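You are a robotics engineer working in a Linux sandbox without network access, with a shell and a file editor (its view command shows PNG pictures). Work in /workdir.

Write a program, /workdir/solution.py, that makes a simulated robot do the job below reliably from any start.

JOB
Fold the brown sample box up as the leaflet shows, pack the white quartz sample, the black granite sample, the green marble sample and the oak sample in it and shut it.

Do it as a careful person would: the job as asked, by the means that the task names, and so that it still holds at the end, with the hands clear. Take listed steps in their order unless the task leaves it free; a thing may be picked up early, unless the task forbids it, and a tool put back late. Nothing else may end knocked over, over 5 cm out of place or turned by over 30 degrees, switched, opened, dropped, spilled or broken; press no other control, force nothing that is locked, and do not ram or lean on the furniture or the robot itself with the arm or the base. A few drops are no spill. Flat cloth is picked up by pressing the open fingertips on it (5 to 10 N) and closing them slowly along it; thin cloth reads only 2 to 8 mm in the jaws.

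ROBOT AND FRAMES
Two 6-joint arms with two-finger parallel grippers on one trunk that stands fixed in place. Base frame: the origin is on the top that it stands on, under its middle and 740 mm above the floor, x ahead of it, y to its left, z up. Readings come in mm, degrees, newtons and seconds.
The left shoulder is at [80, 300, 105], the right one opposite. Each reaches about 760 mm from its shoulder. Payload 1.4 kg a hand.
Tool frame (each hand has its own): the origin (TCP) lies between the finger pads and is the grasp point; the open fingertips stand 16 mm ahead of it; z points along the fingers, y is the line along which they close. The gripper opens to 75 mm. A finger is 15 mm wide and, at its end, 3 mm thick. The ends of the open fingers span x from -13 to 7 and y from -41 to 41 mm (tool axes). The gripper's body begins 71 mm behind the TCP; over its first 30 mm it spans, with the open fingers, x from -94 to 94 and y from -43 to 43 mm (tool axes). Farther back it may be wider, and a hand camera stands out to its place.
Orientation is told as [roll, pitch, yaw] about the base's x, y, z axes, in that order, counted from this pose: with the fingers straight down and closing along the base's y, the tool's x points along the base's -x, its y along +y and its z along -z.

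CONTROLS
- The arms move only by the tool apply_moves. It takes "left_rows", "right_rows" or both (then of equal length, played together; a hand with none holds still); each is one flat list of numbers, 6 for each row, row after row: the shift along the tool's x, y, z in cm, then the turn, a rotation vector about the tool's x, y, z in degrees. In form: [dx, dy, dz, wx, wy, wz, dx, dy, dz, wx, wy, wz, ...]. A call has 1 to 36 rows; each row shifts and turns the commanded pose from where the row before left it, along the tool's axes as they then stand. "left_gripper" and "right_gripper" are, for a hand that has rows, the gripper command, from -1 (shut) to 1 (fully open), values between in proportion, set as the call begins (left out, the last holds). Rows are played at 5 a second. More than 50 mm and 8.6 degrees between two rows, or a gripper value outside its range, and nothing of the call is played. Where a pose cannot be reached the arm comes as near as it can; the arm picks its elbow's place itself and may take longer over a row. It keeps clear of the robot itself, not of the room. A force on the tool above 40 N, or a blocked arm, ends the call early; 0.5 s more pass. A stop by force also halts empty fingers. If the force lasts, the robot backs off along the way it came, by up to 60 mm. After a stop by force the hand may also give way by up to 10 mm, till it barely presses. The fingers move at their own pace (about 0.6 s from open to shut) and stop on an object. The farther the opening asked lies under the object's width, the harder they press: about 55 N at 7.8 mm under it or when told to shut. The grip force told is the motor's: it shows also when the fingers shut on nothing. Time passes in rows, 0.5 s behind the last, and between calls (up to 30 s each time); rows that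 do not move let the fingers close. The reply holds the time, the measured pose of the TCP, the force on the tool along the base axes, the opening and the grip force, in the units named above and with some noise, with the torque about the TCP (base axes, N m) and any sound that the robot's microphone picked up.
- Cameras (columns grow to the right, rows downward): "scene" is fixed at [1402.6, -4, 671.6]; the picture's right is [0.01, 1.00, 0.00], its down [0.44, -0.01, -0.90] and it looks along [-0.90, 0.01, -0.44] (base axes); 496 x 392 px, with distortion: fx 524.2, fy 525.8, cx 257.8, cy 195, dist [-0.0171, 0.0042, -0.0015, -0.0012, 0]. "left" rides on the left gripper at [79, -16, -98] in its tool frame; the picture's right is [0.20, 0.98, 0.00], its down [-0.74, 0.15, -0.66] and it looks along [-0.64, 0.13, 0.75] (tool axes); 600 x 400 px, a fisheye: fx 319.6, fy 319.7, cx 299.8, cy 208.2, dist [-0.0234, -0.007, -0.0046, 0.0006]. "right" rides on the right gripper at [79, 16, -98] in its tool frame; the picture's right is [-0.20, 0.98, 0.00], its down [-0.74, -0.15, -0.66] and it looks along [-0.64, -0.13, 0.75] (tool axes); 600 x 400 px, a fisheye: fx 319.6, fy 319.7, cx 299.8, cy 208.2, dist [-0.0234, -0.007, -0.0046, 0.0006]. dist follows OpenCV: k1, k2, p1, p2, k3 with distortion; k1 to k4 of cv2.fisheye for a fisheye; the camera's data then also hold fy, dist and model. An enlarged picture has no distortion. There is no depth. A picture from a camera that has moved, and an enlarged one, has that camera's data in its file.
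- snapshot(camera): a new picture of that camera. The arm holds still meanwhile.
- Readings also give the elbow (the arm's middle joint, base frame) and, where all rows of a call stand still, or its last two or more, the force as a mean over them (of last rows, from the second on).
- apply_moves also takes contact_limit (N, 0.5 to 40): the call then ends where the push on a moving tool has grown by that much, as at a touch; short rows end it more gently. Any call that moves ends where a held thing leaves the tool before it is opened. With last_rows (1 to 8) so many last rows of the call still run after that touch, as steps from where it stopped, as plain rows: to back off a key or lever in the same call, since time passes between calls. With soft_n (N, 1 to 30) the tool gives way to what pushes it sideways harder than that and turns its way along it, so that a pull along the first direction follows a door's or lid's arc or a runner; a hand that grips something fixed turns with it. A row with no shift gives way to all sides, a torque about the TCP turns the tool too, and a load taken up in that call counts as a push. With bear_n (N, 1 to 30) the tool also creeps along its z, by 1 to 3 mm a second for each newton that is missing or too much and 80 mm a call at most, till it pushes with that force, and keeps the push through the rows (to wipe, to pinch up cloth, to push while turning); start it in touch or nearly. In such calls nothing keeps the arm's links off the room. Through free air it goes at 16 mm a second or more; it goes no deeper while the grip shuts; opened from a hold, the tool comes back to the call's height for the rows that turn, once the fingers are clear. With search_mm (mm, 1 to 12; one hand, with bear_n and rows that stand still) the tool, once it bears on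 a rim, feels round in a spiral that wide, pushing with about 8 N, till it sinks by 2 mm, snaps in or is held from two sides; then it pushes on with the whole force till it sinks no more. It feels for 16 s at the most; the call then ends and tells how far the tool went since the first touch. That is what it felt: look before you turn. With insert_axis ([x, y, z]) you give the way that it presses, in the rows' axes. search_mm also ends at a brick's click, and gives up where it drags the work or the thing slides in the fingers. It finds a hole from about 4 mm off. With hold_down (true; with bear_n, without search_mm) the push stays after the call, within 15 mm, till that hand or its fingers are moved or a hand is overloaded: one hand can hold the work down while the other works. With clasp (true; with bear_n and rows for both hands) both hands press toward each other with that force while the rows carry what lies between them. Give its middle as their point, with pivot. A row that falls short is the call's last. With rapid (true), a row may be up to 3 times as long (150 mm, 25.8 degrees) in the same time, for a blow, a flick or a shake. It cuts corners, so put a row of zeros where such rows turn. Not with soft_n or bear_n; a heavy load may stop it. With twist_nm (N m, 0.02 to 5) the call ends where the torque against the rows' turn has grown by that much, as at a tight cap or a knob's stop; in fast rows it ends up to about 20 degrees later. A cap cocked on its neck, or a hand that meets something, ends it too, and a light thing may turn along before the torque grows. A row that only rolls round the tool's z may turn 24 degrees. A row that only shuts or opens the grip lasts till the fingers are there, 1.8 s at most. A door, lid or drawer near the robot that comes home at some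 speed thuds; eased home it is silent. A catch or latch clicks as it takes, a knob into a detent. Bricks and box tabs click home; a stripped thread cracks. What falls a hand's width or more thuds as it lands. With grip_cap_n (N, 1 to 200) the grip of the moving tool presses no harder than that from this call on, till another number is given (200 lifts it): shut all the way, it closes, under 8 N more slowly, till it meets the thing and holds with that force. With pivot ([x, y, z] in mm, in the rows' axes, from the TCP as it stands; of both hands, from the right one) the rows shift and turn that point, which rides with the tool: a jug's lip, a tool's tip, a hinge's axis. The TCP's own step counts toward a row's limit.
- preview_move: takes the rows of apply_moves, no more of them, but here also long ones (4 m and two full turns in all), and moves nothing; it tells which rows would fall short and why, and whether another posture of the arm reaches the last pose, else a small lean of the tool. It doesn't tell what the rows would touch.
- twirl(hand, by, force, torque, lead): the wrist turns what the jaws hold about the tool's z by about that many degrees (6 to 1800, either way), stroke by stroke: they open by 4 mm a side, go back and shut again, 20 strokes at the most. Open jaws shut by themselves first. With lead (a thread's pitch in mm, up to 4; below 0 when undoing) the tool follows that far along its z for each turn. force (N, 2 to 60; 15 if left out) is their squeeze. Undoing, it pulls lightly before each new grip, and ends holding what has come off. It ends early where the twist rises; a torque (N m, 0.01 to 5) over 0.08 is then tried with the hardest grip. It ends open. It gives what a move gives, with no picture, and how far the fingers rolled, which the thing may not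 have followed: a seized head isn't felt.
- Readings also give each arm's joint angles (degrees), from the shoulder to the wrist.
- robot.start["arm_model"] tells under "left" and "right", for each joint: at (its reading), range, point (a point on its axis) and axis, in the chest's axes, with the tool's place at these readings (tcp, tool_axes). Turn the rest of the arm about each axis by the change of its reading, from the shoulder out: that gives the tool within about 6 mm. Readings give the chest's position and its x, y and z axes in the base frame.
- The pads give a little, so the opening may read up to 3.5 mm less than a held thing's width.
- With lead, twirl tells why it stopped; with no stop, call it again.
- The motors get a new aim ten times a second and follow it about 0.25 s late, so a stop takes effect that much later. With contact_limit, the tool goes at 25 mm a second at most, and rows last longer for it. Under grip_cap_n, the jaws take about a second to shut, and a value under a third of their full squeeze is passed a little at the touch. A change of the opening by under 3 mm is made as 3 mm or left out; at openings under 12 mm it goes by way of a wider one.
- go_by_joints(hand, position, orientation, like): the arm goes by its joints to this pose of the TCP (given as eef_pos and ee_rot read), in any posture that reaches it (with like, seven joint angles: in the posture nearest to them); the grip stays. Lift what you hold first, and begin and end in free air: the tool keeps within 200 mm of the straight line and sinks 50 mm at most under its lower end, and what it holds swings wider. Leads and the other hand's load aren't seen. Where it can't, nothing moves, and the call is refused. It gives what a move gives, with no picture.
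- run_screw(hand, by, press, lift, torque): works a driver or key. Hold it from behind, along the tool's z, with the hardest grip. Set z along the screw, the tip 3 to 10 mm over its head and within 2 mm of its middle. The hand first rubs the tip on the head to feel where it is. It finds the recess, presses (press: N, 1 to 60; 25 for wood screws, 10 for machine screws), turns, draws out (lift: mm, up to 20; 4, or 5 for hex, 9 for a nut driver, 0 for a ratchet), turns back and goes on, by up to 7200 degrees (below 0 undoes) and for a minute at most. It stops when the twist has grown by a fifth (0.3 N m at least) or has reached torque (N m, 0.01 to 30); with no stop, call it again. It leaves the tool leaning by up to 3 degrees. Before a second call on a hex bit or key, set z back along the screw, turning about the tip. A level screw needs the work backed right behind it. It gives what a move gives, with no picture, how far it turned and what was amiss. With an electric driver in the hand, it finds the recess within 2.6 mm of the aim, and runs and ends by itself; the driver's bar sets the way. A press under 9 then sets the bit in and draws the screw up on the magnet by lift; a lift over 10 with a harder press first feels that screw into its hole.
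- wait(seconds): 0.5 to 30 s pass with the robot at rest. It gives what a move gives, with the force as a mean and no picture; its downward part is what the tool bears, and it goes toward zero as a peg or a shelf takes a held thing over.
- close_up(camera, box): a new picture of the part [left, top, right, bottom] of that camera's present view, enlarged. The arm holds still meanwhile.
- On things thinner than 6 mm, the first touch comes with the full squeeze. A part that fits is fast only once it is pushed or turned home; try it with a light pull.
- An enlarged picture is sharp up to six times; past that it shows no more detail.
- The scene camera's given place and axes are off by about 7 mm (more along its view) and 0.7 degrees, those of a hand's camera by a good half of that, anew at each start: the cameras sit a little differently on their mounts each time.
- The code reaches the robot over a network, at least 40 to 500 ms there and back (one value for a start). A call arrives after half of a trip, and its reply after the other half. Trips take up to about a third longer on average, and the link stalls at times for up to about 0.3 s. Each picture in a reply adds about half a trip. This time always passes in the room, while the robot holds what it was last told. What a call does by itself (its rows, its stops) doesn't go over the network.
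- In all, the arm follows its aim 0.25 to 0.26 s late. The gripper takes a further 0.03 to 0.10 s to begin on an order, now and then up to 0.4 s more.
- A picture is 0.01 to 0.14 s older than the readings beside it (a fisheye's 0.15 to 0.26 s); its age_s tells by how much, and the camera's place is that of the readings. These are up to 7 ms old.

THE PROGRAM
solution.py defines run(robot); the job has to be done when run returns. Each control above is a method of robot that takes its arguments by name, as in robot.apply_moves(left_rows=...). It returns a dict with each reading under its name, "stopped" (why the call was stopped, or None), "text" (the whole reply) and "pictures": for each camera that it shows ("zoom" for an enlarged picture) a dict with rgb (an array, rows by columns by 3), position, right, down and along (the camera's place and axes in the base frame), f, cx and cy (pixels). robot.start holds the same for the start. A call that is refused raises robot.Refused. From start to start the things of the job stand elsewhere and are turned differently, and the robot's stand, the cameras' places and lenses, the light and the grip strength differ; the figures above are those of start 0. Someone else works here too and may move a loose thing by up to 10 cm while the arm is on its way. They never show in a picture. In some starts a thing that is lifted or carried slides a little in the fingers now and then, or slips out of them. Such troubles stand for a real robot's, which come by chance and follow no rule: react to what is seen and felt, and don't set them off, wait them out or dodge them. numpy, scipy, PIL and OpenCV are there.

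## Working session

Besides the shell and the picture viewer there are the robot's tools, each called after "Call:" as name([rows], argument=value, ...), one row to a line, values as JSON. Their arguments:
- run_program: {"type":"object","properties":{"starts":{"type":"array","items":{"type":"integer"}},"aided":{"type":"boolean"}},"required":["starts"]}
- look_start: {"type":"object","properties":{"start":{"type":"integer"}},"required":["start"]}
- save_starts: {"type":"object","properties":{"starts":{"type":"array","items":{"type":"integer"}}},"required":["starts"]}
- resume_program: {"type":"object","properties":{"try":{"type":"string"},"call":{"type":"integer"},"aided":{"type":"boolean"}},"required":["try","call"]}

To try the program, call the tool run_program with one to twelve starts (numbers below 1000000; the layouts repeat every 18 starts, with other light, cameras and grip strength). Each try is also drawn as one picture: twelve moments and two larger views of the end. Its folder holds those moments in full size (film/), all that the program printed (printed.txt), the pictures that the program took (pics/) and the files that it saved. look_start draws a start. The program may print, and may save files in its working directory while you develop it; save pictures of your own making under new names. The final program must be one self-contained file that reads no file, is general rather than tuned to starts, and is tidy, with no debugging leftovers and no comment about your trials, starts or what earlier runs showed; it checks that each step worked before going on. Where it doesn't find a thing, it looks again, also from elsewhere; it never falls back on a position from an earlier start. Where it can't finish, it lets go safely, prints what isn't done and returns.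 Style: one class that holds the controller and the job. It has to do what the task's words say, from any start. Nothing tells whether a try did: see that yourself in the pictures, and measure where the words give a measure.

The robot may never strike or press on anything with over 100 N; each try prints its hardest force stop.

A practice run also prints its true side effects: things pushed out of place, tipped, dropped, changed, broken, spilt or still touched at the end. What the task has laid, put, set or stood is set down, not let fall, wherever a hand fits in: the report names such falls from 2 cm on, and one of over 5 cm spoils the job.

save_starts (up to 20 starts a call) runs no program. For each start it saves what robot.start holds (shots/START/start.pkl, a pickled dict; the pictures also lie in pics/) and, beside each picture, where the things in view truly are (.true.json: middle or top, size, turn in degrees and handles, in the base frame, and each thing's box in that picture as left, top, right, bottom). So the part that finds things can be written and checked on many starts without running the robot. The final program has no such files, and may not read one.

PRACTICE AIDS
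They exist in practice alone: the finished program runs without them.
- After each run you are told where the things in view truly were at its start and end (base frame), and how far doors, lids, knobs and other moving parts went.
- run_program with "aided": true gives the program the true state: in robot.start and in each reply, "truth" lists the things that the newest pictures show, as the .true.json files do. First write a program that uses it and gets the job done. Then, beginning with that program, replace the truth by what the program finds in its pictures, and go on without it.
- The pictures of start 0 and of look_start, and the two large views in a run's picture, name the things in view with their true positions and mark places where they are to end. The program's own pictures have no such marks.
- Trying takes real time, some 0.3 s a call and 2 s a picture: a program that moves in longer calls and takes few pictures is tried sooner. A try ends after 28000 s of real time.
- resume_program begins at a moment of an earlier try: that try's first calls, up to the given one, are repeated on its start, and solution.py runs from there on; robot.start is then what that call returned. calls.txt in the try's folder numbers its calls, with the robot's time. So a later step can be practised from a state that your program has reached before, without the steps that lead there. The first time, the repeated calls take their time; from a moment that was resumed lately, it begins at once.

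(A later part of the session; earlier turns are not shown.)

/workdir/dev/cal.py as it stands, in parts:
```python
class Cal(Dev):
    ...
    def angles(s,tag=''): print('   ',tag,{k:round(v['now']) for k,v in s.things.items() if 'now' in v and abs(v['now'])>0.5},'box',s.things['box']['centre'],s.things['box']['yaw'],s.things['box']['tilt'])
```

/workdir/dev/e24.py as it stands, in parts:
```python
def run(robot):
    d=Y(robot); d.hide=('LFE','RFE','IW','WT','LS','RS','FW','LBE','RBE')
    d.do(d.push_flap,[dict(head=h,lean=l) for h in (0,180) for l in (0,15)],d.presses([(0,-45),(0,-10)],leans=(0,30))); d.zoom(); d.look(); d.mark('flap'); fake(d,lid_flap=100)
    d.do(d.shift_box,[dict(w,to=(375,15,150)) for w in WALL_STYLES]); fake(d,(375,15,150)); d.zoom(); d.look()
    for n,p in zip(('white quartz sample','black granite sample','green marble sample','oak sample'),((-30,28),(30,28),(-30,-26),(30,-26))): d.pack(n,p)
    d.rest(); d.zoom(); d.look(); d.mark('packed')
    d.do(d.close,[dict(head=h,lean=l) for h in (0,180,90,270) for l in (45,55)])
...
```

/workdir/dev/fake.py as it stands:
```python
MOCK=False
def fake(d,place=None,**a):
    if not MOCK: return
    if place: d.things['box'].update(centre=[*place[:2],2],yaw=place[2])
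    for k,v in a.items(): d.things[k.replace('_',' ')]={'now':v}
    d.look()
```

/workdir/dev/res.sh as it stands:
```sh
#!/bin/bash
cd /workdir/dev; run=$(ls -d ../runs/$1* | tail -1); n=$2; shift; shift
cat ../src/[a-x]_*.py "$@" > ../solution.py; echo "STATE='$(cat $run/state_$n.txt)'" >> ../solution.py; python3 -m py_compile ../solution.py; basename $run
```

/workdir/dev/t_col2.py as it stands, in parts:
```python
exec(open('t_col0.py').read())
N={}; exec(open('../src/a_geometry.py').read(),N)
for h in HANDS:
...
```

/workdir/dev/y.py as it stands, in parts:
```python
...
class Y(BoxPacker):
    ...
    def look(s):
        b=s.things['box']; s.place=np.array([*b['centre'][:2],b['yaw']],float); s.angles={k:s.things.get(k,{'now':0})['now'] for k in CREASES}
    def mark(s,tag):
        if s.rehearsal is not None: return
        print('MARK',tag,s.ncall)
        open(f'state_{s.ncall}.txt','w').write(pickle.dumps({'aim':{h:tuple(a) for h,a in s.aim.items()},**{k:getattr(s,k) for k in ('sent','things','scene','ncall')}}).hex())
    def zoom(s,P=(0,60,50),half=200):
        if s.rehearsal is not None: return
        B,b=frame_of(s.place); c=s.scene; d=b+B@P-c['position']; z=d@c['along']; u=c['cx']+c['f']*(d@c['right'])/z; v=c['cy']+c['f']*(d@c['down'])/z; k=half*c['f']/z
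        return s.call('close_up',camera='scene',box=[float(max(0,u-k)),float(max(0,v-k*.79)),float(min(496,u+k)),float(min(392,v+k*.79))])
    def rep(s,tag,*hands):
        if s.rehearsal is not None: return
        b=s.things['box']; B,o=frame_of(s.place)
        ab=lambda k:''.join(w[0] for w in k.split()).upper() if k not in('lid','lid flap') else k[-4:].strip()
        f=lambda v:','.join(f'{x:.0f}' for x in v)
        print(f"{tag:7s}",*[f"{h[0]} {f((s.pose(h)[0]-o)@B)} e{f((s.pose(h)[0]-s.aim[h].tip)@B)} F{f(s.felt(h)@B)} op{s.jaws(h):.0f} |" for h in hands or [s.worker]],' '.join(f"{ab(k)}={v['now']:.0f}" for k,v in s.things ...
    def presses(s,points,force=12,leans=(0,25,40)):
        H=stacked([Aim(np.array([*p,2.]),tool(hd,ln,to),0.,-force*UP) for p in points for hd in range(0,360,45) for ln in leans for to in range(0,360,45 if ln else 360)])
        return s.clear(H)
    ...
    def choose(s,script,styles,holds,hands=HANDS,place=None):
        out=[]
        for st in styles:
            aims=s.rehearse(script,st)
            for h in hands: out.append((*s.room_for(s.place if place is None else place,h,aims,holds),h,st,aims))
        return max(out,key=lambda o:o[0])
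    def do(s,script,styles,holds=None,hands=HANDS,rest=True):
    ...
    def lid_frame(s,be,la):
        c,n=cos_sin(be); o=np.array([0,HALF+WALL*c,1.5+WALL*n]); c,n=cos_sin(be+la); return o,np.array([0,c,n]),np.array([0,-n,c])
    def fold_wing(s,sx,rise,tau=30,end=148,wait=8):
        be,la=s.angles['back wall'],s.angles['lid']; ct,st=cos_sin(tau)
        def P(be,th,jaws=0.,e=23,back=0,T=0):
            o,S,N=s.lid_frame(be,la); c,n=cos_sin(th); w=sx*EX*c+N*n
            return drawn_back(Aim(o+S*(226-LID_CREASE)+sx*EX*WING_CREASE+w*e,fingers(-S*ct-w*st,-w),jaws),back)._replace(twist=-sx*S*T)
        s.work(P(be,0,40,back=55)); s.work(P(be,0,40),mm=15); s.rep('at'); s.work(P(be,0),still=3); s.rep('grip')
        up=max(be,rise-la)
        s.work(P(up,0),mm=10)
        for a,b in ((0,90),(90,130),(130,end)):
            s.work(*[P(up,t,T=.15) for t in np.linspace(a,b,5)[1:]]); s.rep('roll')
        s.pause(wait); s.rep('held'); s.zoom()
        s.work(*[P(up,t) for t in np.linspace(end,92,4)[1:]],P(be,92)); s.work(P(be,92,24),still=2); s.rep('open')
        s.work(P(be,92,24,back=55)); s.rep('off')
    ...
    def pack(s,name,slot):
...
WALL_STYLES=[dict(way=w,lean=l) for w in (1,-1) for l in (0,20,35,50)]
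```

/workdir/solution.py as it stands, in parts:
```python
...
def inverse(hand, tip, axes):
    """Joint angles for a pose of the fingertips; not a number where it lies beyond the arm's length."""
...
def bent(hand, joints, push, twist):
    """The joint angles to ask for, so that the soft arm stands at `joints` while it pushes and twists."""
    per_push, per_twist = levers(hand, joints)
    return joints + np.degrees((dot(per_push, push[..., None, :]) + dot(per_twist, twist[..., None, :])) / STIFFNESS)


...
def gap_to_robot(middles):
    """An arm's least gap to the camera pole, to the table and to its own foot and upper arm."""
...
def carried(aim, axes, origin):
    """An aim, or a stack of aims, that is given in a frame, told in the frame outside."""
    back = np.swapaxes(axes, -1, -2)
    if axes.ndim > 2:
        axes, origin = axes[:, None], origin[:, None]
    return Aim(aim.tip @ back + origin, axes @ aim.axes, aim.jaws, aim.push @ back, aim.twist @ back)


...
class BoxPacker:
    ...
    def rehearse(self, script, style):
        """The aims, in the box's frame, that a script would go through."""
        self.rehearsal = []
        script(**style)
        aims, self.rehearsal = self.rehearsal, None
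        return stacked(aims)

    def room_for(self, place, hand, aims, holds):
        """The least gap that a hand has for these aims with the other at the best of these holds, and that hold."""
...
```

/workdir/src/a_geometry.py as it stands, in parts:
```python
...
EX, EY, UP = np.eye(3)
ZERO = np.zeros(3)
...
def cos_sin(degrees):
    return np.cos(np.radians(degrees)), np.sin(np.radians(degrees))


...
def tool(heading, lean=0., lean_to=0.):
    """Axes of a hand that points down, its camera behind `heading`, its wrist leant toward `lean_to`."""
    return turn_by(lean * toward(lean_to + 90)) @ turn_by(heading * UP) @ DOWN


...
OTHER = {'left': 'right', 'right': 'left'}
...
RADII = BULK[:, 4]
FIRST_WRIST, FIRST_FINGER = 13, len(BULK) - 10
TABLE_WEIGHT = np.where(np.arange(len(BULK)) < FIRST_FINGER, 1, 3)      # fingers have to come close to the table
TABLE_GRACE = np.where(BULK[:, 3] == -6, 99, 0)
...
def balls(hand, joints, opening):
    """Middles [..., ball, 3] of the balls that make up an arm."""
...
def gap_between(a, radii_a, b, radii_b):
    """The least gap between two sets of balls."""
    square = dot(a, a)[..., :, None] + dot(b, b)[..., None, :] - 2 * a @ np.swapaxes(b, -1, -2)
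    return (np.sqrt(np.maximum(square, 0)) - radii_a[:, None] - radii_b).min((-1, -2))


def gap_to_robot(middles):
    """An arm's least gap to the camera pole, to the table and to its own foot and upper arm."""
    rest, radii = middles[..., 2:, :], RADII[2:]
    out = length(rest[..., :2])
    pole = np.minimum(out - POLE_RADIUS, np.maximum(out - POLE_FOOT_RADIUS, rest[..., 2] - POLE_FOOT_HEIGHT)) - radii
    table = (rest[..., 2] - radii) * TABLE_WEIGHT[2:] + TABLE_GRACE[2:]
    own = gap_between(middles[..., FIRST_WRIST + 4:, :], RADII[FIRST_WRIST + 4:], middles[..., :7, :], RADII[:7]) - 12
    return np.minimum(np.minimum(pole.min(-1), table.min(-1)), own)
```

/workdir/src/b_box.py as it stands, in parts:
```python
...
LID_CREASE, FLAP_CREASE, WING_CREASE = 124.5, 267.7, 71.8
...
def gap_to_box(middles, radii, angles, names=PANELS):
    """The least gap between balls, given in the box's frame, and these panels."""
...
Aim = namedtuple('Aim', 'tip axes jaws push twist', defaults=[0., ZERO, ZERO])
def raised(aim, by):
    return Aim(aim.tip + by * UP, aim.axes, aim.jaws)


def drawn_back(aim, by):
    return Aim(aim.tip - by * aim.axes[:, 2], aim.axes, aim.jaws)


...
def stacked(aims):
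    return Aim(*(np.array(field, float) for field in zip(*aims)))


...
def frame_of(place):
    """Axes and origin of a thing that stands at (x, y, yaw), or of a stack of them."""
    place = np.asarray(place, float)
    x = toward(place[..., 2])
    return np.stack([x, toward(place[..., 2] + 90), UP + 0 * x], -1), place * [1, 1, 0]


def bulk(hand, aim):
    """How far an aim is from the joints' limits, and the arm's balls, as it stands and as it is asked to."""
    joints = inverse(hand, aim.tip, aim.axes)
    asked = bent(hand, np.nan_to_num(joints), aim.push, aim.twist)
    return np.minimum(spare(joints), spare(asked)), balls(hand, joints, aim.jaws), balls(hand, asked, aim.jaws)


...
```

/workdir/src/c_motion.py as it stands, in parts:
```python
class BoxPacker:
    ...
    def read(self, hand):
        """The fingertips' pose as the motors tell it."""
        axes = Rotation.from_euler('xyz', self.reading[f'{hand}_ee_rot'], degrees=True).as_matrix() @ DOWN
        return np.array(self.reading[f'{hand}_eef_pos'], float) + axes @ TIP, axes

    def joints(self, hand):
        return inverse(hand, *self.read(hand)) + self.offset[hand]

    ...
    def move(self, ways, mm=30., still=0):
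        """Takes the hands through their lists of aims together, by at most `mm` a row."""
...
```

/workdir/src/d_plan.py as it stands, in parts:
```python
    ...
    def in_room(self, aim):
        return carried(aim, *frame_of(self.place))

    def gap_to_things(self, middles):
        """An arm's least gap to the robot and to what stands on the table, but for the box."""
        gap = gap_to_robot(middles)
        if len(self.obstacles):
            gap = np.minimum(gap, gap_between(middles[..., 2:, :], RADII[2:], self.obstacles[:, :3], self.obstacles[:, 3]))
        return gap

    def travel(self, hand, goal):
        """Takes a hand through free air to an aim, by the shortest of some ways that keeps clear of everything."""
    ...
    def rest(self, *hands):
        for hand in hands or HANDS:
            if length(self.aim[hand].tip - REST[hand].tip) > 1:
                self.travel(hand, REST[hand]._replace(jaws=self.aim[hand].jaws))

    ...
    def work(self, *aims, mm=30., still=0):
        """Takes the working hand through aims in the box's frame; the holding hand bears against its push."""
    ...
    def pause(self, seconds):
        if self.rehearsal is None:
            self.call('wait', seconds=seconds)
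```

```bash
cd /workdir/dev
cat > e27.py <<'E'
def shut(s,head=180,lean=40,d=105):
    be=s.angles['back wall']
    def P(be,la,n=-2,push=ZERO,d=d,ln=None):
        o,S,N=s.lid_frame(be,la); ln=np.interp(be+la,[100,160],[lean,25]) if ln is None else ln
        return Aim(o+S*d+N*n,tool(head,ln,90),0.,push)
    s.work(P(be,0,-5,d=185)); s.work(P(be,0,-22,d=160),P(be,0,-14,d=135)); s.rep('under')
    s.work(P(60,0,-6,d=125),P(75,0,d=120),P(90,0,d=118),mm=20); s.rep('up')
    for a,b in ((0,30),(30,50),(50,70)):
        s.work(*[P(90,t,push=-UP*t/70) for t in np.linspace(a,b,3)[1:]],mm=12); s.rep('shut')
    return P
Y.shut=shut
def tuck(s,P,A,B):
    def F(la,ph,e,push,R,X,back=0):
        o,S,N=s.lid_frame(90,la); c,n=cos_sin(ph); f=S*c+N*n; m=-S*n+N*c
        return Aim(o+S*(FLAP_CREASE-LID_CREASE)+f*e-m*(4+back)+X*EX,R,0.,m*push)
    other=balls(A,s.joints(A),0.); best=[]
    for hd,ln,to,X in product(range(0,360,45),(35,50),(-90,-60,-120),(-30,0,30)):
        R=tool(hd,ln,to); way=[F(70,60,28,0,R,X,25),F(70,60,28,0,R,X),F(70,80,28,2,R,X),F(70,106,28,3.5,R,X),F(78,104,22,4,R,X),F(78,104,16,0,R,X,30)]
        r,m,k=bulk(B,s.in_room(stacked(way))); Bx,o=frame_of(s.place)
        g=gap_to_box((m[3,:FIRST_FINGER+0]-o)@Bx,RADII[:FIRST_FINGER],dict(s.angles,**{'back wall':90,'lid':70,'lid flap':100}))
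        g2=gap_to_box((m[3,FIRST_FINGER+2:]-o)@Bx,RADII[FIRST_FINGER+2:],dict(s.angles,**{'back wall':90,'lid':70,'lid flap':100}))
        best.append((min(3*r.min(),s.gap_to_things(m).min(),gap_between(k,RADII,other,RADII).min(),g,g2*6+10),hd,ln,to,X,way))
    room,*st,way=max(best,key=lambda b:b[0]); print('TUCK',room,st); way=[s.in_room(a) for a in way]
    s.travel(B,way[0]); s.zoom((0,0,50),130); s.rep('ready',A,B)
    for a in way[1:4]: s.move({B:[a]},mm=8); s.rep('tuck',A,B)
    s.zoom((0,0,50),130)
    s.move({B:[way[4]],A:[s.in_room(P(90,78,push=-2*UP))]},mm=6); s.rep('down',A,B); s.zoom((0,0,50),130)
    s.move({B:[way[5]],A:[s.in_room(P(90,80,push=-2*UP))]},mm=10); s.rep('out',A,B)
    s.move({B:[raised(drawn_back(way[5],30),20)]})
    for la,f in ((85,3),(90,4),(90,8)): s.work(P(90,la,push=-f*UP-EY),mm=8); s.rep('press')
    s.work(P(90,90),raised(P(90,90),30),raised(P(90,90),60),mm=10); s.zoom((0,0,50),130); s.rep('off'); s.pause(10); s.zoom((0,0,50),130); s.rep('later')
def run(robot):
    d=Y(robot); d.hide=('LFE','RFE','IW','WT','FW','LBE','RBE')
    for sx in (-1,1):
        d.do(d.push_wing,[dict(sx=sx,head=h,lean=l) for h in (0,90,180,270) for l in (0,15)],d.presses([(0,-45),(0,-10)],leans=(0,30)))
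    d.do(d.shift_box,[dict(w,to=(385,-50,115)) for w in WALL_STYLES]); fake(d,(385,-50,115))
    d.do(d.raise_back,WALL_STYLES); fake(d,back_wall=40)
    d.do(d.shift_box,[dict(w,to=(380,-25,145)) for w in WALL_STYLES]); fake(d,(380,-25,145)); d.zoom(); d.look(); d.mark('raised')
    for n,p in zip(('white quartz sample','black granite sample','green marble sample','oak sample'),((-30,30),(30,30),(-30,-22),(30,-22))): d.pack(n,p)
    d.rest(); d.zoom(); d.look(); d.mark('packed')
    close(d)
def close(d):
    room,_,h,st,aims=d.choose(d.shut,[dict(lean=l) for l in (36,45)],None); print(room,h,st); d.worker=h
    d.travel(h,d.in_room(Aim(*(f[0] for f in aims)))); P=d.shut(**st); d.zoom((0,0,50),130); d.look(); d.mark('ajar'); fake(d,back_wall=90,lid=70)
    tuck(d,P,h,OTHER[h])
E
./res.sh 048 300 y.py fake.py e27.py; python3 mock.py && echo ok
```

```text
048_start6
DO push_wing right {'sx': -1, 'head': 0, 'lean': 0} room -28
ok
```

```bash
cd /workdir/dev; cat >> e27.py <<'E'
def scan(robot):
    d=Y(robot)
    for place in ((403,-26,145),(380,-25,145),(360,-25,145),(380,-10,150),(360,-30,120)):
        print(place,[(lambda r:(round(r[0]),r[2],r[3]))(d.choose(d.push_wing,[dict(sx=sx,head=h,lean=l) for h in (0,90,180,270) for l in (0,15)],d.presses([(0,-45),(0,-10)],leans=(0,30)),place=place)) for sx in (-1,1)])
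E
./res.sh 048 300 y.py fake.py e27.py; python3 mock.py scan
```

```text
048_start6
(403, -26, 145) [(-28, 'right', {'sx': -1, 'head': 0, 'lean': 0}), (-23, 'left', {'sx': 1, 'head': 270, 'lean': 0})]
(380, -25, 145) [(-23, 'right', {'sx': -1, 'head': 0, 'lean': 0}), (-15, 'left', {'sx': 1, 'head': 270, 'lean': 0})]
(360, -25, 145) [(-19, 'right', {'sx': -1, 'head': 0, 'lean': 0}), (-1, 'right', {'sx': 1, 'head': 270, 'lean': 15})]
(380, -10, 150) [(-24, 'right', {'sx': -1, 'head': 90, 'lean': 15}), (-27, 'left', {'sx': 1, 'head': 270, 'lean': 0})]
(360, -30, 120) [(-41, 'right', {'sx': -1, 'head': 0, 'lean': 0}), (-2, 'left', {'sx': 1, 'head': 270, 'lean': 15})]
```

```bash
cd /workdir/dev; grep -n "push_wing" ../runs/051_start6/solution.py; cat >> e27.py <<'E'
def why(robot):
    d=Y(robot); print(d.angles)
    for h in (0,90,180,270):
        aims=d.rehearse(d.push_wing,dict(sx=-1,head=h,lean=0)); a=carried(aims,*frame_of((380,-25,145))); r,b,k=bulk('right',a)
        print(h,r,gap_to_robot(b),a.tip[0],inverse('right',a.tip,a.axes)[0])
E
./res.sh 048 300 y.py fake.py e27.py; python3 mock.py why
```

```text
644:    def push_wing(s,sx,head,lean,wait=1):
660:    for sx in (-1,1): d.do(d.push_wing,[dict(sx=sx,head=h,lean=l) for h in (90,270) for l in (0,15)],d.clear(H))
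048_start6
{'front wall': 89.4, 'wall top': 83.8, 'inner wall': 95.3, 'back wall': 22.0, 'lid': -0.3, 'lid flap': 58.1, 'left side': 91.2, 'left front ear': 89.6, 'left back ear': 89.8, 'left lid wing': 83.5, 'right side': 91.2, 'right front ear': 89.6, 'right back ear': 98.4, 'right lid wing': 84.5}
0 [-7.8 -7.7 -2.2 -1.5 -0.2 -2.5 -4.1 -4.1] [123.  123.  122.9 101.5  89.5 109.5 123.  123. ] [ 352.2 -233.4  116.9] [  19.2    0.4  102.4   77.2    0.  -125.8]
90 [-14.  -14.1 -18.8 -18.2 -19.3 -17.3 -17.7 -17.7] [123.  123.  119.2  97.2  89.5 101.8 123.  123. ] [ 352.2 -233.4  116.9] [  7.   -0.3 103.1  77.2   0.  132. ]
180 [ 9.4 19.1 17.8 30.4 35.1 30.2 14.3  7.5] [121.6 121.5 122.4 101.5  89.5 109.5 121.8 121.8] [ 352.2 -233.4  116.9] [ 7.5 12.4 89.  78.6  0.  42.5]
270 [ 9.3 19.  17.9 30.8 34.8 30.  14.1  7.2] [107.9 116.9 101.1  88.4  85.9  91.1 108.4 100.6] [ 352.2 -233.4  116.9] [ 17.6  13.   88.3  78.7   0.  -37.4]
```

```bash
cd /workdir/dev; sed -n 656,664p ../runs/051_start6/solution.py; cat >> e27.py <<'E'
def why(robot):
    d=Y(robot); H=d.presses([(0,-45),(0,-10)],leans=(0,30)); print(len(H.tip))
    for h in (180,270):
        aims=d.rehearse(d.push_wing,dict(sx=-1,head=h,lean=0)); fr=frame_of((380,-25,145)); a=carried(aims,*fr); r,b,k=bulk('right',a)
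        r2,b2,k2=bulk('left',carried(H,*fr)); g=np.array([gap_between(k[:,7:],RADII[7:],x[7:],RADII[7:]).min() for x in k2]); ok=r2>0
        print(h,ok.sum(),np.sort(g[ok])[-5:],np.sort(r2)[-5:],d.room_for((380,-25,145),'right',aims,H)[0],gap_to_robot(k),inverse('right',a.tip,a.axes)[:,3],bent('right',inverse('right',a.tip,a.axes),a.push,a.twist)[:,3])
E
./res.sh 048 300 y.py fake.py e27.py; python3 mock.py why
```

```text
    d.look()
def run(robot):
    d=Y(robot); d.hide=('LFE','RFE','IW','WT','FW','LBE','RBE')
    H=stacked([Aim(np.array([x,-26,22.]),tool(hd,ln,to),0.,-14*UP) for x in (-29,30) for hd in range(0,360,45) for ln in (0,25) for to in range(0,360,45)])
    for sx in (-1,1): d.do(d.push_wing,[dict(sx=sx,head=h,lean=l) for h in (90,270) for l in (0,15)],d.clear(H))
    d.zoom(); d.look(); d.mark('wings')
    d.do(d.close,[dict(head=h,lean=l) for h in (0,180,90,270) for l in (38,45)],rest=False)
STATE='800495ac170000000000007d94288c0361696d947d94288c046c65667494288c166e756d70792e5f636f72652e6d756c74696172726179948c0c5f7265636f6e7374727563749493948c056e756d7079948c076e6461727261799493944b0085944301629487945294284b014b03859468078c0564747970659493948c02663894898887945294284b038c013c944e4e4e4affffffff4affffffff4b007494628943180000000000c072400000000000e075400000000000c0624094749462680668094b008594680b87945294284b014b034b0386946813894348000000000000f0bf000000000000a4bc5216346e4760a13c00000000000098bc000000000000f03f10798edd11bc783c5216346e4760a1bc0b798edd11bc783c000000000000f0bf947494624b36680668094b008594680b87945294284b014b038594681389431800000000000000000000000000000000000000000000000094749462682074948c0572696768749428680668094b008594680b87945294284b014b03859468138943180000000000c072400000000000e075c00000000000c0624094749462680668094b008594680b87945294284b014b034b0386946813894348000000000000f0bf00000000000080bc5216346e4760a13c00000000000080bc000000000000f03f0f798edd11bc78bc5216346e4760a1bc10798edd11bc78bc000000000000f0bf94749462470000000000000000682068207494758c0473656e74947d94286803680668094b008594680b87945294284b014b03859468108c02663894898887945294284b0368144e4e4e4affffffff4affffffff4b00749462894318230e5920c79c7240d049fac5ada175402bc9e59414bc624094749462680668094b008594680b87945294284b014b034b038694683b894348ab37d83535fdefbf111c167765d296bf2dfb3e2238d88b3fb0a036e9b36297bfb38dd1d4b5f6ef3f9916f0548d63a5bfd9616a7f00e889bff077b126628aa5bf6c3c904117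f8efbf9474946286946825680668094b008594680b87945294284b014b038594683b89431860059210780b7340f9e41a36526e75c0d71fef3012d5624094749462680668094b008594680b87945294284b014b034b038694683b8943480479ba2380f8efbf640f1d0ec22f923f4b59c57822eda33fd33bb10aa8c1913f19b5386543feef3f609081662dbd86bf3b42b850e605a4bf401bcb03075685bf3431cecc49f9efbf947494628694758c067468696e6773947d94288c03626f78947d94288c046e616d65948c1062726f776e2073616d706c6520626f78948c0663656e747265945d9428474077d00000000000474018000000000000474000000000000000658c0473697a65945d9428474063200000000000474063200000000000474008000000000000658c0379617794474062c000000000008c0474696c74944b008c0a666f6f745f746f705f7a945d942847000000000000000047400800000000000065758c1377686974652071756172747a2073616d706c65947d942868578c1377686974652071756172747a2073616d706c659468595d942847407870000000000047c04200000000000047402a00000000000065685b5d942847404680000000000047404680000000000047403400000000000065685d47c05d800000000000685e4b00685f5d942847400800000000000047403700000000000065758c06696e73696465947d942868578c1762726f776e2073616d706c6520626f7820696e73696465948c03746f70945d9428474077d0000000000047401000000000000047400800000000000065685b5d942847405f80000000000047405d00000000000065685d474062c00000000000758c14626c61636b206772616e6974652073616d706c65947d942868578c14626c61636b206772616e6974652073616d706c659468595d942847407550000000000047c00000000000000047402a00000000000065685b5d942847404680000000000047404680000000000047403400000000000065685d47c03e000000000000685e4b00685f5d942847400800000000000047403700000000000065758c13677265656e206d6172626c652073616d706c65947d942868578c13677265656e206d6172626c652073616d706c659468595d942847407a10000000000047402e00000000000047402a00000000000065685b5d942847404680000000000047404680000000000047403400000000000065685d47c05e000000000000685e4b00685f5d942847400800000000000047403700000000000065758c0a6f616b2073616d706c65947d942868578c0a6f616b2073616d706c659468595d9428474076f0000000000047404600000000000047402a00000000000065685b5d942847404680000000000047404680000000000047403300000000000065685d474062c00000000000685e4b00685f5d942847400800000000000047403600000000000065758c10626c75652073616d706c652074726179947d942868578c10626c75652073616d706c6520747261799468595d9428474075d0000000000047406aa0000000000047401800000000000065685b5d942847406680000000000047406900000000000047402600000000000065685d47c065c00000000000685e4b00685f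5d942847000000000000000047402600000000000065758c0e6c6566742066726f6e7420656172947d94288c046e616d65948c1f62726f776e2073616d706c6520626f78206c6566742066726f6e7420656172948c0663656e747265945d942847407e30000000000047401c000000000000474039000000000000658c0768616e646c6573945d945d942847407d10000000000047403400000000000047402e00000000000065618c056d6f766573948c057475726e73948c0461786973945d942847bf947ae147ae147b473f847ae147ae147b473ff0000000000000658c057069766f74945d942847407fb0000000000047c02400000000000047403a000000000000658c036e6f77944740566666666666668c09736875745f6f70656e945d942847405680000000000047000000000000000065758c0a696e6e65722077616c6c947d94288c046e616d65948c1b62726f776e2073616d706c6520626f7820696e6e65722077616c6c948c0663656e747265945d942847407a10000000000047405080000000000047403b000000000000658c0768616e646c6573945d945d942847407a00000000000047405040000000000047402600000000000065618c056d6f766573948c057475726e73948c0461786973945d9428473feb851eb851eb8547bfe051eb851eb852470000000000000000658c057069766f74945d942847407a100000000000474050800000000000474049000000000000658c036e6f7794474057e000000000008c09736875745f6f70656e945d942847405680000000000047000000000000000065758c0877616c6c20746f70947d942868578c1962726f776e2073616d706c6520626f782077616c6c20746f709468595d942847407a300000000000474051400000000000474049000000000000658c056d6f766573948c057475726e73948c0461786973945d9428473feb851eb851eb8547bfe051eb851eb852470000000000000000658c057069766f74945d942847407a400000000000474052000000000000474049000000000000658c036e6f7794474054e666666666668c09736875745f6f70656e945d942847405680000000000047000000000000000065758c0a66726f6e742077616c6c947d942868578c1b62726f776e2073616d706c6520626f782066726f6e742077616c6c9468595d942847407a40000000000047405200000000000047403a0000000000006568ad8c057475726e739468af5d9428473feb851eb851eb8547bfe051eb851eb8524700000000000000006568b15d942847407a4000000000004740520000000000004740000000000000006568b347405659999999999a68b45d942847405680000000000047000000000000000065758c096c6566742073696465947d942868998c1a62726f776e2073616d706c6520626f78206c656674207369646594689b5d942847407bf0000000000047c04080000000000047403a0000000000006568a08c057475726e739468a25d942847bfe051eb851eb85247bfeb851eb851eb854700000000000000006568a45d942847407bf0000000000047c0408000000000004740000000000000006568a6474056cccccccccccd68a75d942847405680000000000047000000000000000065758c0f726967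68742066726f6e7420656172947d94288c046e616d65948c2062726f776e2073616d706c6520626f782072696768742066726f6e7420656172948c0663656e747265945d942847407660000000000047c03400000000000047403a000000000000658c0768616e646c6573945d945d942847407600000000000047c04500000000000047403700000000000065618c056d6f766573948c057475726e73948c0461786973945d942847bf847ae147ae147b47bf947ae147ae147b47bff0000000000000658c057069766f74945d9428474076d0000000000047402200000000000047403a000000000000658c036e6f77944740566666666666668c09736875745f6f70656e945d942847405680000000000047000000000000000065758c0a72696768742073696465947d942868998c1b62726f776e2073616d706c6520626f78207269676874207369646594689b5d9428474073c0000000000047404600000000000047403a0000000000006568a08c057475726e739468a25d9428473fe051eb851eb852473feb851eb851eb854700000000000000006568a45d9428474073b000000000004740460000000000004740000000000000006568a6474056cccccccccccd68a75d942847405680000000000047000000000000000065758c0d6c656674206261636b20656172947d942868578c1e62726f776e2073616d706c6520626f78206c656674206261636b206561729468595d942847407820000000000047c054800000000000474039000000000000658c0768616e646c6573945d945d942847407710000000000047c05200000000000047402e000000000000656168ad8c057475726e739468af5d9428473f947ae147ae147b47bf847ae147ae147b47bff00000000000006568b15d9428474079a0000000000047c05800000000000047403a0000000000006568b34740566ccccccccccd68b45d942847405680000000000047000000000000000065758c0e7269676874206261636b20656172947d942868998c1f62726f776e2073616d706c6520626f78207269676874206261636b2065617294689b5d942847407300000000000047c03d00000000000047403900000000000065689d5d945d942847407430000000000047c042800000000000474034000000000000656168a08c057475726e739468a25d9428473f947ae147ae147b47bf847ae147ae147b473ff00000000000006568a45d942847407170000000000047c03300000000000047403a0000000000006568a647405893333333333368a75d942847405680000000000047000000000000000065758c096261636b2077616c6c947d942868578c1a62726f776e2073616d706c6520626f78206261636b2077616c6c9468595d9428474074a0000000000047c0544000000000004740100000000000006568ad8c057475726e739468af5d942847bfeb851eb851eb85473fe051eb851eb8524700000000000000006568b15d942847407570000000000047c04e0000000000004740000000000000006568b347401733333333333368b45d942847405680000000000047000000000000000065758c036c6964947d942868578c1462726f776e2073616d706c6520626f78206c69649468595d9428474071a0000000000047c064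6000000000004740280000000000006568ad8c057475726e739468af5d942847bfeb851eb851eb85473fe051eb851eb8524700000000000000006568b15d9428474073e0000000000047c0598000000000004740180000000000006568b347bff800000000000068b45d942847405680000000000047000000000000000065758c0e7269676874206c69642077696e67947d942868578c1f62726f776e2073616d706c6520626f78207269676874206c69642077696e679468595d942847406b40000000000047c05fc0000000000047403e0000000000006568e45d945d942847406a80000000000047c060e00000000000474046800000000000656168ad8c057475726e739468af5d9428473fe051eb851eb852473feb851eb851eb8547bfb47ae147ae147b6568b15d942847406b80000000000047c05fc000000000004740280000000000006568b347405520000000000068b45d942847405680000000000047000000000000000065758c0d6c656674206c69642077696e67947d942868578c1e62726f776e2073616d706c6520626f78206c656674206c69642077696e679468595d942847407590000000000047c06940000000000047403e0000000000006568e45d945d942847407550000000000047c06a800000000000474046800000000000656168ad8c057475726e739468af5d942847bfe051eb851eb85247bfeb851eb851eb85473fb47ae147ae147b6568b15d942847407580000000000047c0690000000000004740280000000000006568b3474054d9999999999a68b45d942847405680000000000047000000000000000065758c0b72656420742d7368697274947d942868578c0b72656420742d73686972749468595d9428474053800000000000474080980000000000474041000000000000658c07636f726e657273945d94285d9428474064200000000000474082100000000000474033000000000000655d942847403f00000000000047408328000000000047404a000000000000655d942847403000000000000047407b100000000000474018000000000000655d9428474062e0000000000047407d00000000000047400000000000000065658c05746f705f7a9447405c8000000000008c0b6f776e5f636f726e657273945d94285d942847405cc00000000000474080c80000000000473ff0000000000000655d9428474050c0000000000047407f700000000000473ff0000000000000655d942847404100000000000047407ba00000000000473ff0000000000000655d9428474054c00000000000474082b00000000000473ff000000000000065658c096c6965735f6f70656e94473fc5c28f5c28f5c38c046e65636b945d942847404980000000000047407fd0000000000047404e00000000000065758c086c696420666c6170947d942868578c1962726f776e2073616d706c6520626f78206c696420666c61709468595d942847406f20000000000047c06b8000000000004740420000000000006568e45d945d942847406f40000000000047c06b400000000000474048000000000000656168ad8c057475726e739468af5d942847bfeb851eb851eb85473fe051eb851eb8524700000000000000006568b15d942847406ec0000000000047c06c00000000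00004740310000000000006568b347405913333333333368b45d94284740568000000000004700000000000000006575758c057363656e65947d94288c08706f736974696f6e94680668094b008594680b87945294284b014b03859468108c02663894898887945294284b0368144e4e4e4affffffff4affffffff4b007494628943180000000000fa90406666666666c657400000000000307640947494628c05726967687494680668094b008594680b87945294284b014b0385946a40010000894318643bdf4f8d97bebf69006f8104c5ef3f0000000000000000947494628c04646f776e94680668094b008594680b87945294284b014b0385946a40010000894318a1f831e6ae25d03fc58f31772d219f3f4f1e166a4df3eebf947494628c05616c6f6e6794680668094b008594680b87945294284b014b0385946a400100008943187dd0b359f5b9eebfd5e76a2bf697bdbf6c787aa52c43d0bf947494628c01669447407e6800000000008c026378944740701ccccccccccd8c026379944740686000000000008c0266799447407e81999999999a8c046469737494680668094b008594680b87945294284b014b0585946a40010000894328dfe00b93a98291bf158c4aea0434713ffa7e6abc749358bf613255302aa953bf0000000000000000947494628c056d6f64656c948c0672616469616c948c056167655f7394473faba5e353f7ced9758c056e63616c6c944d6c01752e'
048_start6
56
180 26 [145.3 146.9 147.4 174.2 176.9] [58.3 59.1 59.3 60.2 60.3] -41.70190291434653 [121.6 121.5 122.4  95.2  71.1 109.5 121.8 121.8] [78.6 68.9 68.2 55.9 52.9 57.8 73.7 80.5] [78.6 68.9 70.2 57.6 52.1 57.8 73.7 80.5]
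270 26 [ 90.   92.1  93.8 111.3 117.1] [58.3 59.1 59.3 60.2 60.3] -41.70190291434653 [107.9 116.9  95.3  82.2  71.5  91.1 108.4 100.6] [78.7 69.  68.5 56.1 53.2 58.  73.9 80.8] [78.7 69.  70.1 57.2 52.2 58.  73.9 80.8]
```

```bash
cd /workdir/dev; python3 - <<'E'
p='../src/a_geometry.py'; s=open(p).read()
s=s.replace('''to the camera pole, to the table and to its own foot and upper arm."""''','''to the camera pole and to its own foot and upper arm."""''')
s=s.replace('''    table = (rest[..., 2] - radii) * TABLE_WEIGHT[2:] + TABLE_GRACE[2:]
''','')
s=s.replace('''    return np.minimum(np.minimum(pole.min(-1), table.min(-1)), own)
''','''    return np.minimum(pole.min(-1), own)


def gap_to_table(middles):
    return ((middles[..., 2] - RADII) * TABLE_WEIGHT + TABLE_GRACE)[..., 2:].min(-1)
''')
open(p,'w').write(s)
p='../src/d_plan.py'; s=open(p).read()
s=s.replace("gap = gap_to_robot(middles)\n","gap = np.minimum(gap_to_robot(middles), gap_to_table(middles))\n")
open(p,'w').write(s)
E
./res.sh 048 300 y.py fake.py e27.py; python3 mock.py && echo ok
```

```text
048_start6
DO push_wing right {'sx': -1, 'head': 180, 'lean': 15} room 48
DO push_wing right {'sx': 1, 'head': 0, 'lean': 15} room 48
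DO shift_box left {'way': 1, 'lean': 20, 'to': (385, -50, 115)} room 71
DO raise_back left {'way': 1, 'lean': 50} room 5
DO shift_box left {'way': 1, 'lean': 20, 'to': (380, -25, 145)} room 71
MARK raised 357
PACK white quartz sample left 1.4655892411327365 [1, 2, 24, np.float64(1.8218630803775788)]
0.0
[  89.2 -162.2   14. ] -321.0
PACK black granite sample left 12.696606804352534 [1, 3, 0, np.float64(4.232202268117511)]
0.0
[ 213.3 -179.1   14. ] -321.0
PACK green marble sample left 15.66906852791059 [1, 2, 12, np.float64(5.88968950930353)]
0.0
[ 147.6 -107.9   14. ] -313.0
PACK oak sample left 15.669068527910824 [1, 2, 12, np.float64(5.889689509303608)]
0.0
[ 153.5 -233.1   14. ] -320.0
MARK packed 395
46.997571563476484 right {'lean': 36}
MARK ajar 403
TUCK 42.51880098942766 [270, 50, -60, 30]
ok
```

Call:
resume_program(try="runs/048_start6", call=300, aided=true)

```text
start 6: the program ran to its end; ended at 836 s after 120 calls; force stops 0; side effects: sample box lid is still touched; picture: runs/055_start6/film.png
truly, at the start (base frame, mm): brown sample box middle [239.0, -90.0, 2.0], turned 73.0 degrees; white quartz sample middle [400.0, 159.0, 14.0], turned -176.0 degrees; brown sample box inside top [237.0, -89.0, 3.0], turned 73.0 degrees; black granite sample middle [308.0, 244.0, 14.0], turned -176.0 degrees; green marble sample middle [321.0, 148.0, 14.0], turned -168.0 degrees; oak sample middle [388.0, 254.0, 14.0], turned -175.0 degrees; blue sample tray middle [354.0, 201.0, 6.0], turned -172.0 degrees; brown sample box left front ear middle [307.0, -216.0, 2.0], turned to -0.0 degrees (shut 90.0, open 0.0); brown sample box inner wall middle [387.0, -135.0, 2.0], turned to -0.0 degrees (shut 90.0, open 0.0); brown sample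 box wall top middle [361.0, -127.0, 2.0], turned to -0.0 degrees (shut 90.0, open 0.0); brown sample box front wall middle [335.0, -119.0, 2.0], turned to -0.0 degrees (shut 90.0, open 0.0); brown sample box left side middle [209.0, -186.0, 2.0], turned to -0.0 degrees (shut 90.0, open 0.0); brown sample box right front ear middle [366.0, -24.0, 2.0], turned to -0.0 degrees (shut 90.0, open 0.0); brown sample box right side middle [268.0, 6.0, 2.0], turned to -0.0 degrees (shut 90.0, open 0.0); brown sample box left back ear middle [114.0, -157.0, 2.0], turned to 0.0 degrees (shut 90.0, open 0.0); brown sample box right back ear middle [172.0, 35.0, 2.0], turned to 0.0 degrees (shut 90.0, open 0.0)
truly, at the end (base frame, mm): brown sample box middle [408.0, 2.0, 2.0], turned 144.0 degrees; white quartz sample middle [414.0, -40.0, 13.0], turned -124.0 degrees; brown sample box inside top [407.0, 1.0, 3.0], turned 144.0 degrees; black granite sample middle [365.0, -7.0, 13.0], turned -32.0 degrees; green marble sample middle [443.0, 8.0, 13.0], turned -125.0 degrees; oak sample middle [396.0, 40.0, 13.0], turned -125.0 degrees; brown sample box lid flap middle [446.0, 54.0, 118.0], turned to 24.2 degrees (shut 90.0, open 0.0); brown sample box lid middle [398.0, -13.0, 83.0], turned to 67.4 degrees (shut 90.0, open 0.0); brown sample box right lid wing middle [347.0, 38.0, 69.0], turned to 92.5 degrees (shut 90.0, open 0.0); brown sample box wall top middle [452.0, 61.0, 50.0], turned to 83.7 degrees (shut 90.0, open 0.0); brown sample box inner wall middle [450.0, 58.0, 27.0], turned to 95.3 degrees (shut 90.0, open 0.0); brown sample box left lid wing middle [473.0, -62.0, 82.0], turned to 11.2 degrees (shut 90.0, open 0.0); brown sample box front wall middle [454.0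, 64.0, 26.0], turned to 89.4 degrees (shut 90.0, open 0.0); brown sample box right side middle [347.0, 47.0, 26.0], turned to 91.0 degrees (shut 90.0, open 0.0); brown sample box left front ear middle [490.0, 33.0, 26.0], turned to 89.9 degrees (shut 90.0, open 0.0); brown sample box left side middle [471.0, -44.0, 26.0], turned to 88.8 degrees (shut 90.0, open 0.0)
truly, parts that move: brown sample box left front ear turns from 90 (shut) to 0 (open) degrees: -0 at the start, -0 to 90 on the way, 89.9 at the end; brown sample box inner wall turns from 90 (shut) to 0 (open) degrees: -0 at the start, -0 to 96.2 on the way, 95.3 at the end; brown sample box wall top turns from 90 (shut) to 0 (open) degrees: -0 at the start, -0 to 84.7 on the way, 83.7 at the end; brown sample box front wall turns from 90 (shut) to 0 (open) degrees: -0 at the start, -0 to 90.5 on the way, 89.4 at the end; brown sample box left side turns from 90 (shut) to 0 (open) degrees: -0 at the start, -0 to 91.2 on the way, 88.8 at the end; brown sample box right front ear turns from 90 (shut) to 0 (open) degrees: -0 at the start, -0 to 89.9 on the way, 89.6 at the end; brown sample box right side turns from 90 (shut) to 0 (open) degrees: -0 at the start, -0 to 91.2 on the way, 91 at the end; brown sample box left back ear turns from 90 (shut) to 0 (open) degrees: 0 at the start, 0 to 97.7 on the way, 97.7 at the end
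144 0 
[30.5 26.2 13. ] -179.0
PACK green marble sample left 9.028252486789668 [1, 2, 12, np.float64(5.880847457834907)]
44.3
put     l -27,-22,11 e3,-0,5 F-1,0,-2 op44 | LS=91 RS=91 BW=38 RLW=93 LLW=74 flap=58 | 385 -28 1 144 0 
[-26.6 -24.7  13. ] -270.0
PACK oak sample left 15.642542373504924 [1, 2, 12, np.float64(5.8808474578349745)]
44.0
put     l 29,-21,11 e-1,1,5 F-0,0,-2 op44 | LS=91 RS=91 BW=38 RLW=93 LLW=74 flap=58 | 385 -28 1 144 0 
[ 31.1 -23.4  13. ] -269.0
MARK packed 395
48.72666327303493 right {'lean': 36}
under   r -1,229,107 e-1,0,3 F0,-3,-3 op0 | LS=91 RS=91 BW=38 RLW=93 LLW=74 flap=58 | 385 -28 2 144 0 
up      r -1,81,166 e-1,2,-1 F0,-1,-0 op0 | LS=91 RS=91 BW=86 lid=5 RLW=93 LLW=74 flap=58 | 385 -28 2 144 0 
shut    r 2,30,140 e2,5,-2 F-0,-1,-1 op0 | LS=91 RS=91 BW=91 lid=28 RLW=93 LLW=74 flap=58 | 385 -28 2 144 0 
shut    r 1,0,125 e1,3,7 F0,-3,-4 op0 | LS=91 RS=91 BW=91 lid=41 RLW=93 LLW=74 flap=58 | 392 -20 2 144 0 
shut    r 0,-27,122 e0,-6,35 F0,-6,-11 op0 | LS=91 RS=91 BW=91 lid=42 RLW=93 LLW=72 flap=58 | 408 2 2 144 0 
MARK ajar 403
TUCK 58.13934671362885 [225, 50, -60, 30]
ready   r 1,8,120 e0,-8,33 F0,-5,-10 op0 | l 33,-98,104 e3,0,2 F-1,0,-0 op0 | LS=91 RS=91 BW=91 lid=43 RLW=93 LLW=62 flap=58 | 408 2 2 144 0 
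tuck    r 1,7,119 e-0,-9,32 F0,-5,-9 op0 | l 31,-82,82 e1,-0,-1 F0,-0,0 op0 | LS=91 RS=91 BW=91 lid=44 RLW=93 LLW=58 flap=58 | 408 2 2 144 0 
tuck    r 1,6,117 e-0,-10,30 F0,-4,-8 op0 | l 33,-71,73 e3,5,-3 F-0,0,0 op0 | LS=91 RS=91 BW=91 lid=45 RLW=93 LLW=55 flap=58 | 408 2 2 144 0 
tuck    r 1,7,113 e-0,-10,26 F0,-3,-7 op0 | l 34,-52,73 e4,12,2 F-0,0,0 op0 | LS=91 RS=91 BW=91 lid=47 RLW=93 LLW=51 flap=58 | 408 2 2 144 0 
down    r 1,-8,89 e1,17,16 F1,-7,-10 op0 | l 33,-68,55 e3,-1,-2 F-1,5,0 op0 | LS=91 RS=91 BW=91 lid=62 RLW=93 LLW=23 flap=40 | 408 2 2 144 0 
out     r 1,-15,70 e1,11,0 F0,-3,-4 op0 | l 32,-98,60 e2,-1,-3 F-0,0,1 op0 | LS=91 RS=91 BW=91 lid=76 RLW=93 LLW=6 flap=9 | 408 2 2 144 0 
press   r 1,-19,56 e1,9,-5 F0,-3,-3 op0 | LS=89 RS=91 BW=91 lid=85 RLW=93 LLW=5 flap=24 | 408 2 2 144 0 
press   r 1,-19,52 e1,9,0 F0,-4,-6 op0 | LS=89 RS=91 BW=91 lid=87 RLW=93 LLW=5 flap=17 | 408 2 2 144 0 
press   r 0,-19,50 e0,10,-1 F0,-4,-9 op0 | LS=89 RS=91 BW=91 lid=87 RLW=93 LLW=5 flap=9 | 408 2 2 144 0 
off     r -0,-27,108 e-0,1,-3 F-0,-0,1 op0 | LS=89 RS=91 BW=91 lid=68 RLW=93 LLW=11 flap=24 | 408 2 2 144 0 
later   r -0,-27,109 e-0,1,-3 F-0,0,1 op0 | LS=89 RS=91 BW=91 lid=67 RLW=92 LLW=11 flap=24 | 408 2 2 144 0
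```

```bash
cd /workdir; head -32 runs/055_start6/printed.txt | cut -c1-150
```

```text
DO push_wing right {'sx': -1, 'head': 180, 'lean': 15} room 48
push    r -37,214,20 e15,9,-4 F0,-0,-1 op0 | LS=91 RS=91 BW=22 lid=-2 RLW=84 LLW=82 flap=58 | 403 -27 2 145 0 
push    r -42,215,4 e3,10,-7 F-0,-1,-2 op0 | LS=91 RS=91 BW=22 lid=-3 RLW=84 LLW=75 flap=58 | 403 -27 2 145 0 
off     r -81,177,126 e1,0,-0 F-0,0,0 op0 | LS=91 RS=91 BW=22 lid=-3 RLW=84 LLW=74 flap=58 | 403 -27 2 145 0 
DO push_wing right {'sx': 1, 'head': 180, 'lean': 15} room 48
push    r 53,206,25 e1,1,2 F-2,-1,-4 op0 | LS=91 RS=91 BW=8 lid=-2 RLW=134 LLW=74 flap=58 | 405 -28 2 145 0 
push    r 49,207,12 e3,2,0 F-0,-1,-6 op0 | LS=91 RS=91 BW=8 RLW=163 LLW=74 flap=58 | 405 -28 2 145 0 
off     r 83,198,97 e1,-0,1 F0,-0,-1 op0 | LS=91 RS=91 BW=8 RLW=93 LLW=74 flap=58 | 405 -28 2 145 0 
DO shift_box left {'way': 1, 'lean': 20, 'to': (385, -50, 115)} room 71
slid    l -20,-43,25 e-1,-1,2 F-0,0,-0 op9 | LS=91 RS=91 BW=4 RLW=93 LLW=74 flap=58 | 388 -47 3 116 1 
DO raise_back left {'way': 1, 'lean': 50} room 6
grip    l 15,-74,24 e-0,-1,2 F-1,-0,-1 op9 | LS=91 RS=91 BW=4 RLW=93 LLW=74 flap=58 | 388 -47 2 116 0 
tilt    l 13,-57,72 e-2,-1,3 F-0,-0,-0 op9 | LS=91 RS=91 BW=19 RLW=93 LLW=74 flap=58 | 385 -51 26 116 19 
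tilt    l 11,-14,123 e-4,0,5 F1,0,-0 op9 | LS=91 RS=91 BW=44 RLW=93 LLW=74 flap=58 | 370 -62 55 116 44 
tilt    l 13,100,153 e-2,2,7 F0,-0,-1 op9 | LS=91 RS=91 BW=88 RLW=93 LLW=74 flap=58 | 324 -86 80 116 90 
down    l 14,-74,24 e-1,-1,3 F-1,-0,-1 op9 | LS=91 RS=91 BW=89 RLW=93 LLW=74 flap=58 | 388 -49 2 116 0 
off     l 16,-73,69 e1,0,-3 F0,0,1 op36 | LS=91 RS=91 BW=89 RLW=93 LLW=74 flap=58 | 388 -49 2 116 0 
DO shift_box left {'way': 1, 'lean': 20, 'to': (380, -25, 145)} room 71
slid    l 71,-61,24 e-2,-1,1 F-0,-0,-0 op9 | LS=91 RS=91 BW=38 RLW=93 LLW=74 flap=58 | 384 -27 2 145 0 
MARK raised 357
PACK white quartz sample left 1.6494430537039673 [1, 2, 24, np.float64(1.883147684567989)]
44.3
put     l -30,30,12 e0,0,6 F-1,0,-2 op44 | LS=91 RS=91 BW=38 RLW=93 LLW=74 flap=58 | 385 -28 1 144 0 
[-29.5  28.2  13. ] -270.0
PACK black granite sample left 12.889310670890506 [1, 3, 0, np.float64(4.296436890296835)]
44.3
put     l 30,29,11 e-0,-1,4 F-0,1,-2 op44 | LS=91 RS=91 BW=38 RLW=93 LLW=74 flap=58 | 385 -28 1 144 0 
[30.5 26.2 13. ] -179.0
PACK green marble sample left 9.028252486789668 [1, 2, 12, np.float64(5.880847457834907)]
44.3
put     l -27,-22,11 e3,-0,5 F-1,0,-2 op44 | LS=91 RS=91 BW=38 RLW=93 LLW=74 flap=58 | 385 -28 1 144 0 
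[-26.6 -24.7  13. ] -270.0
```

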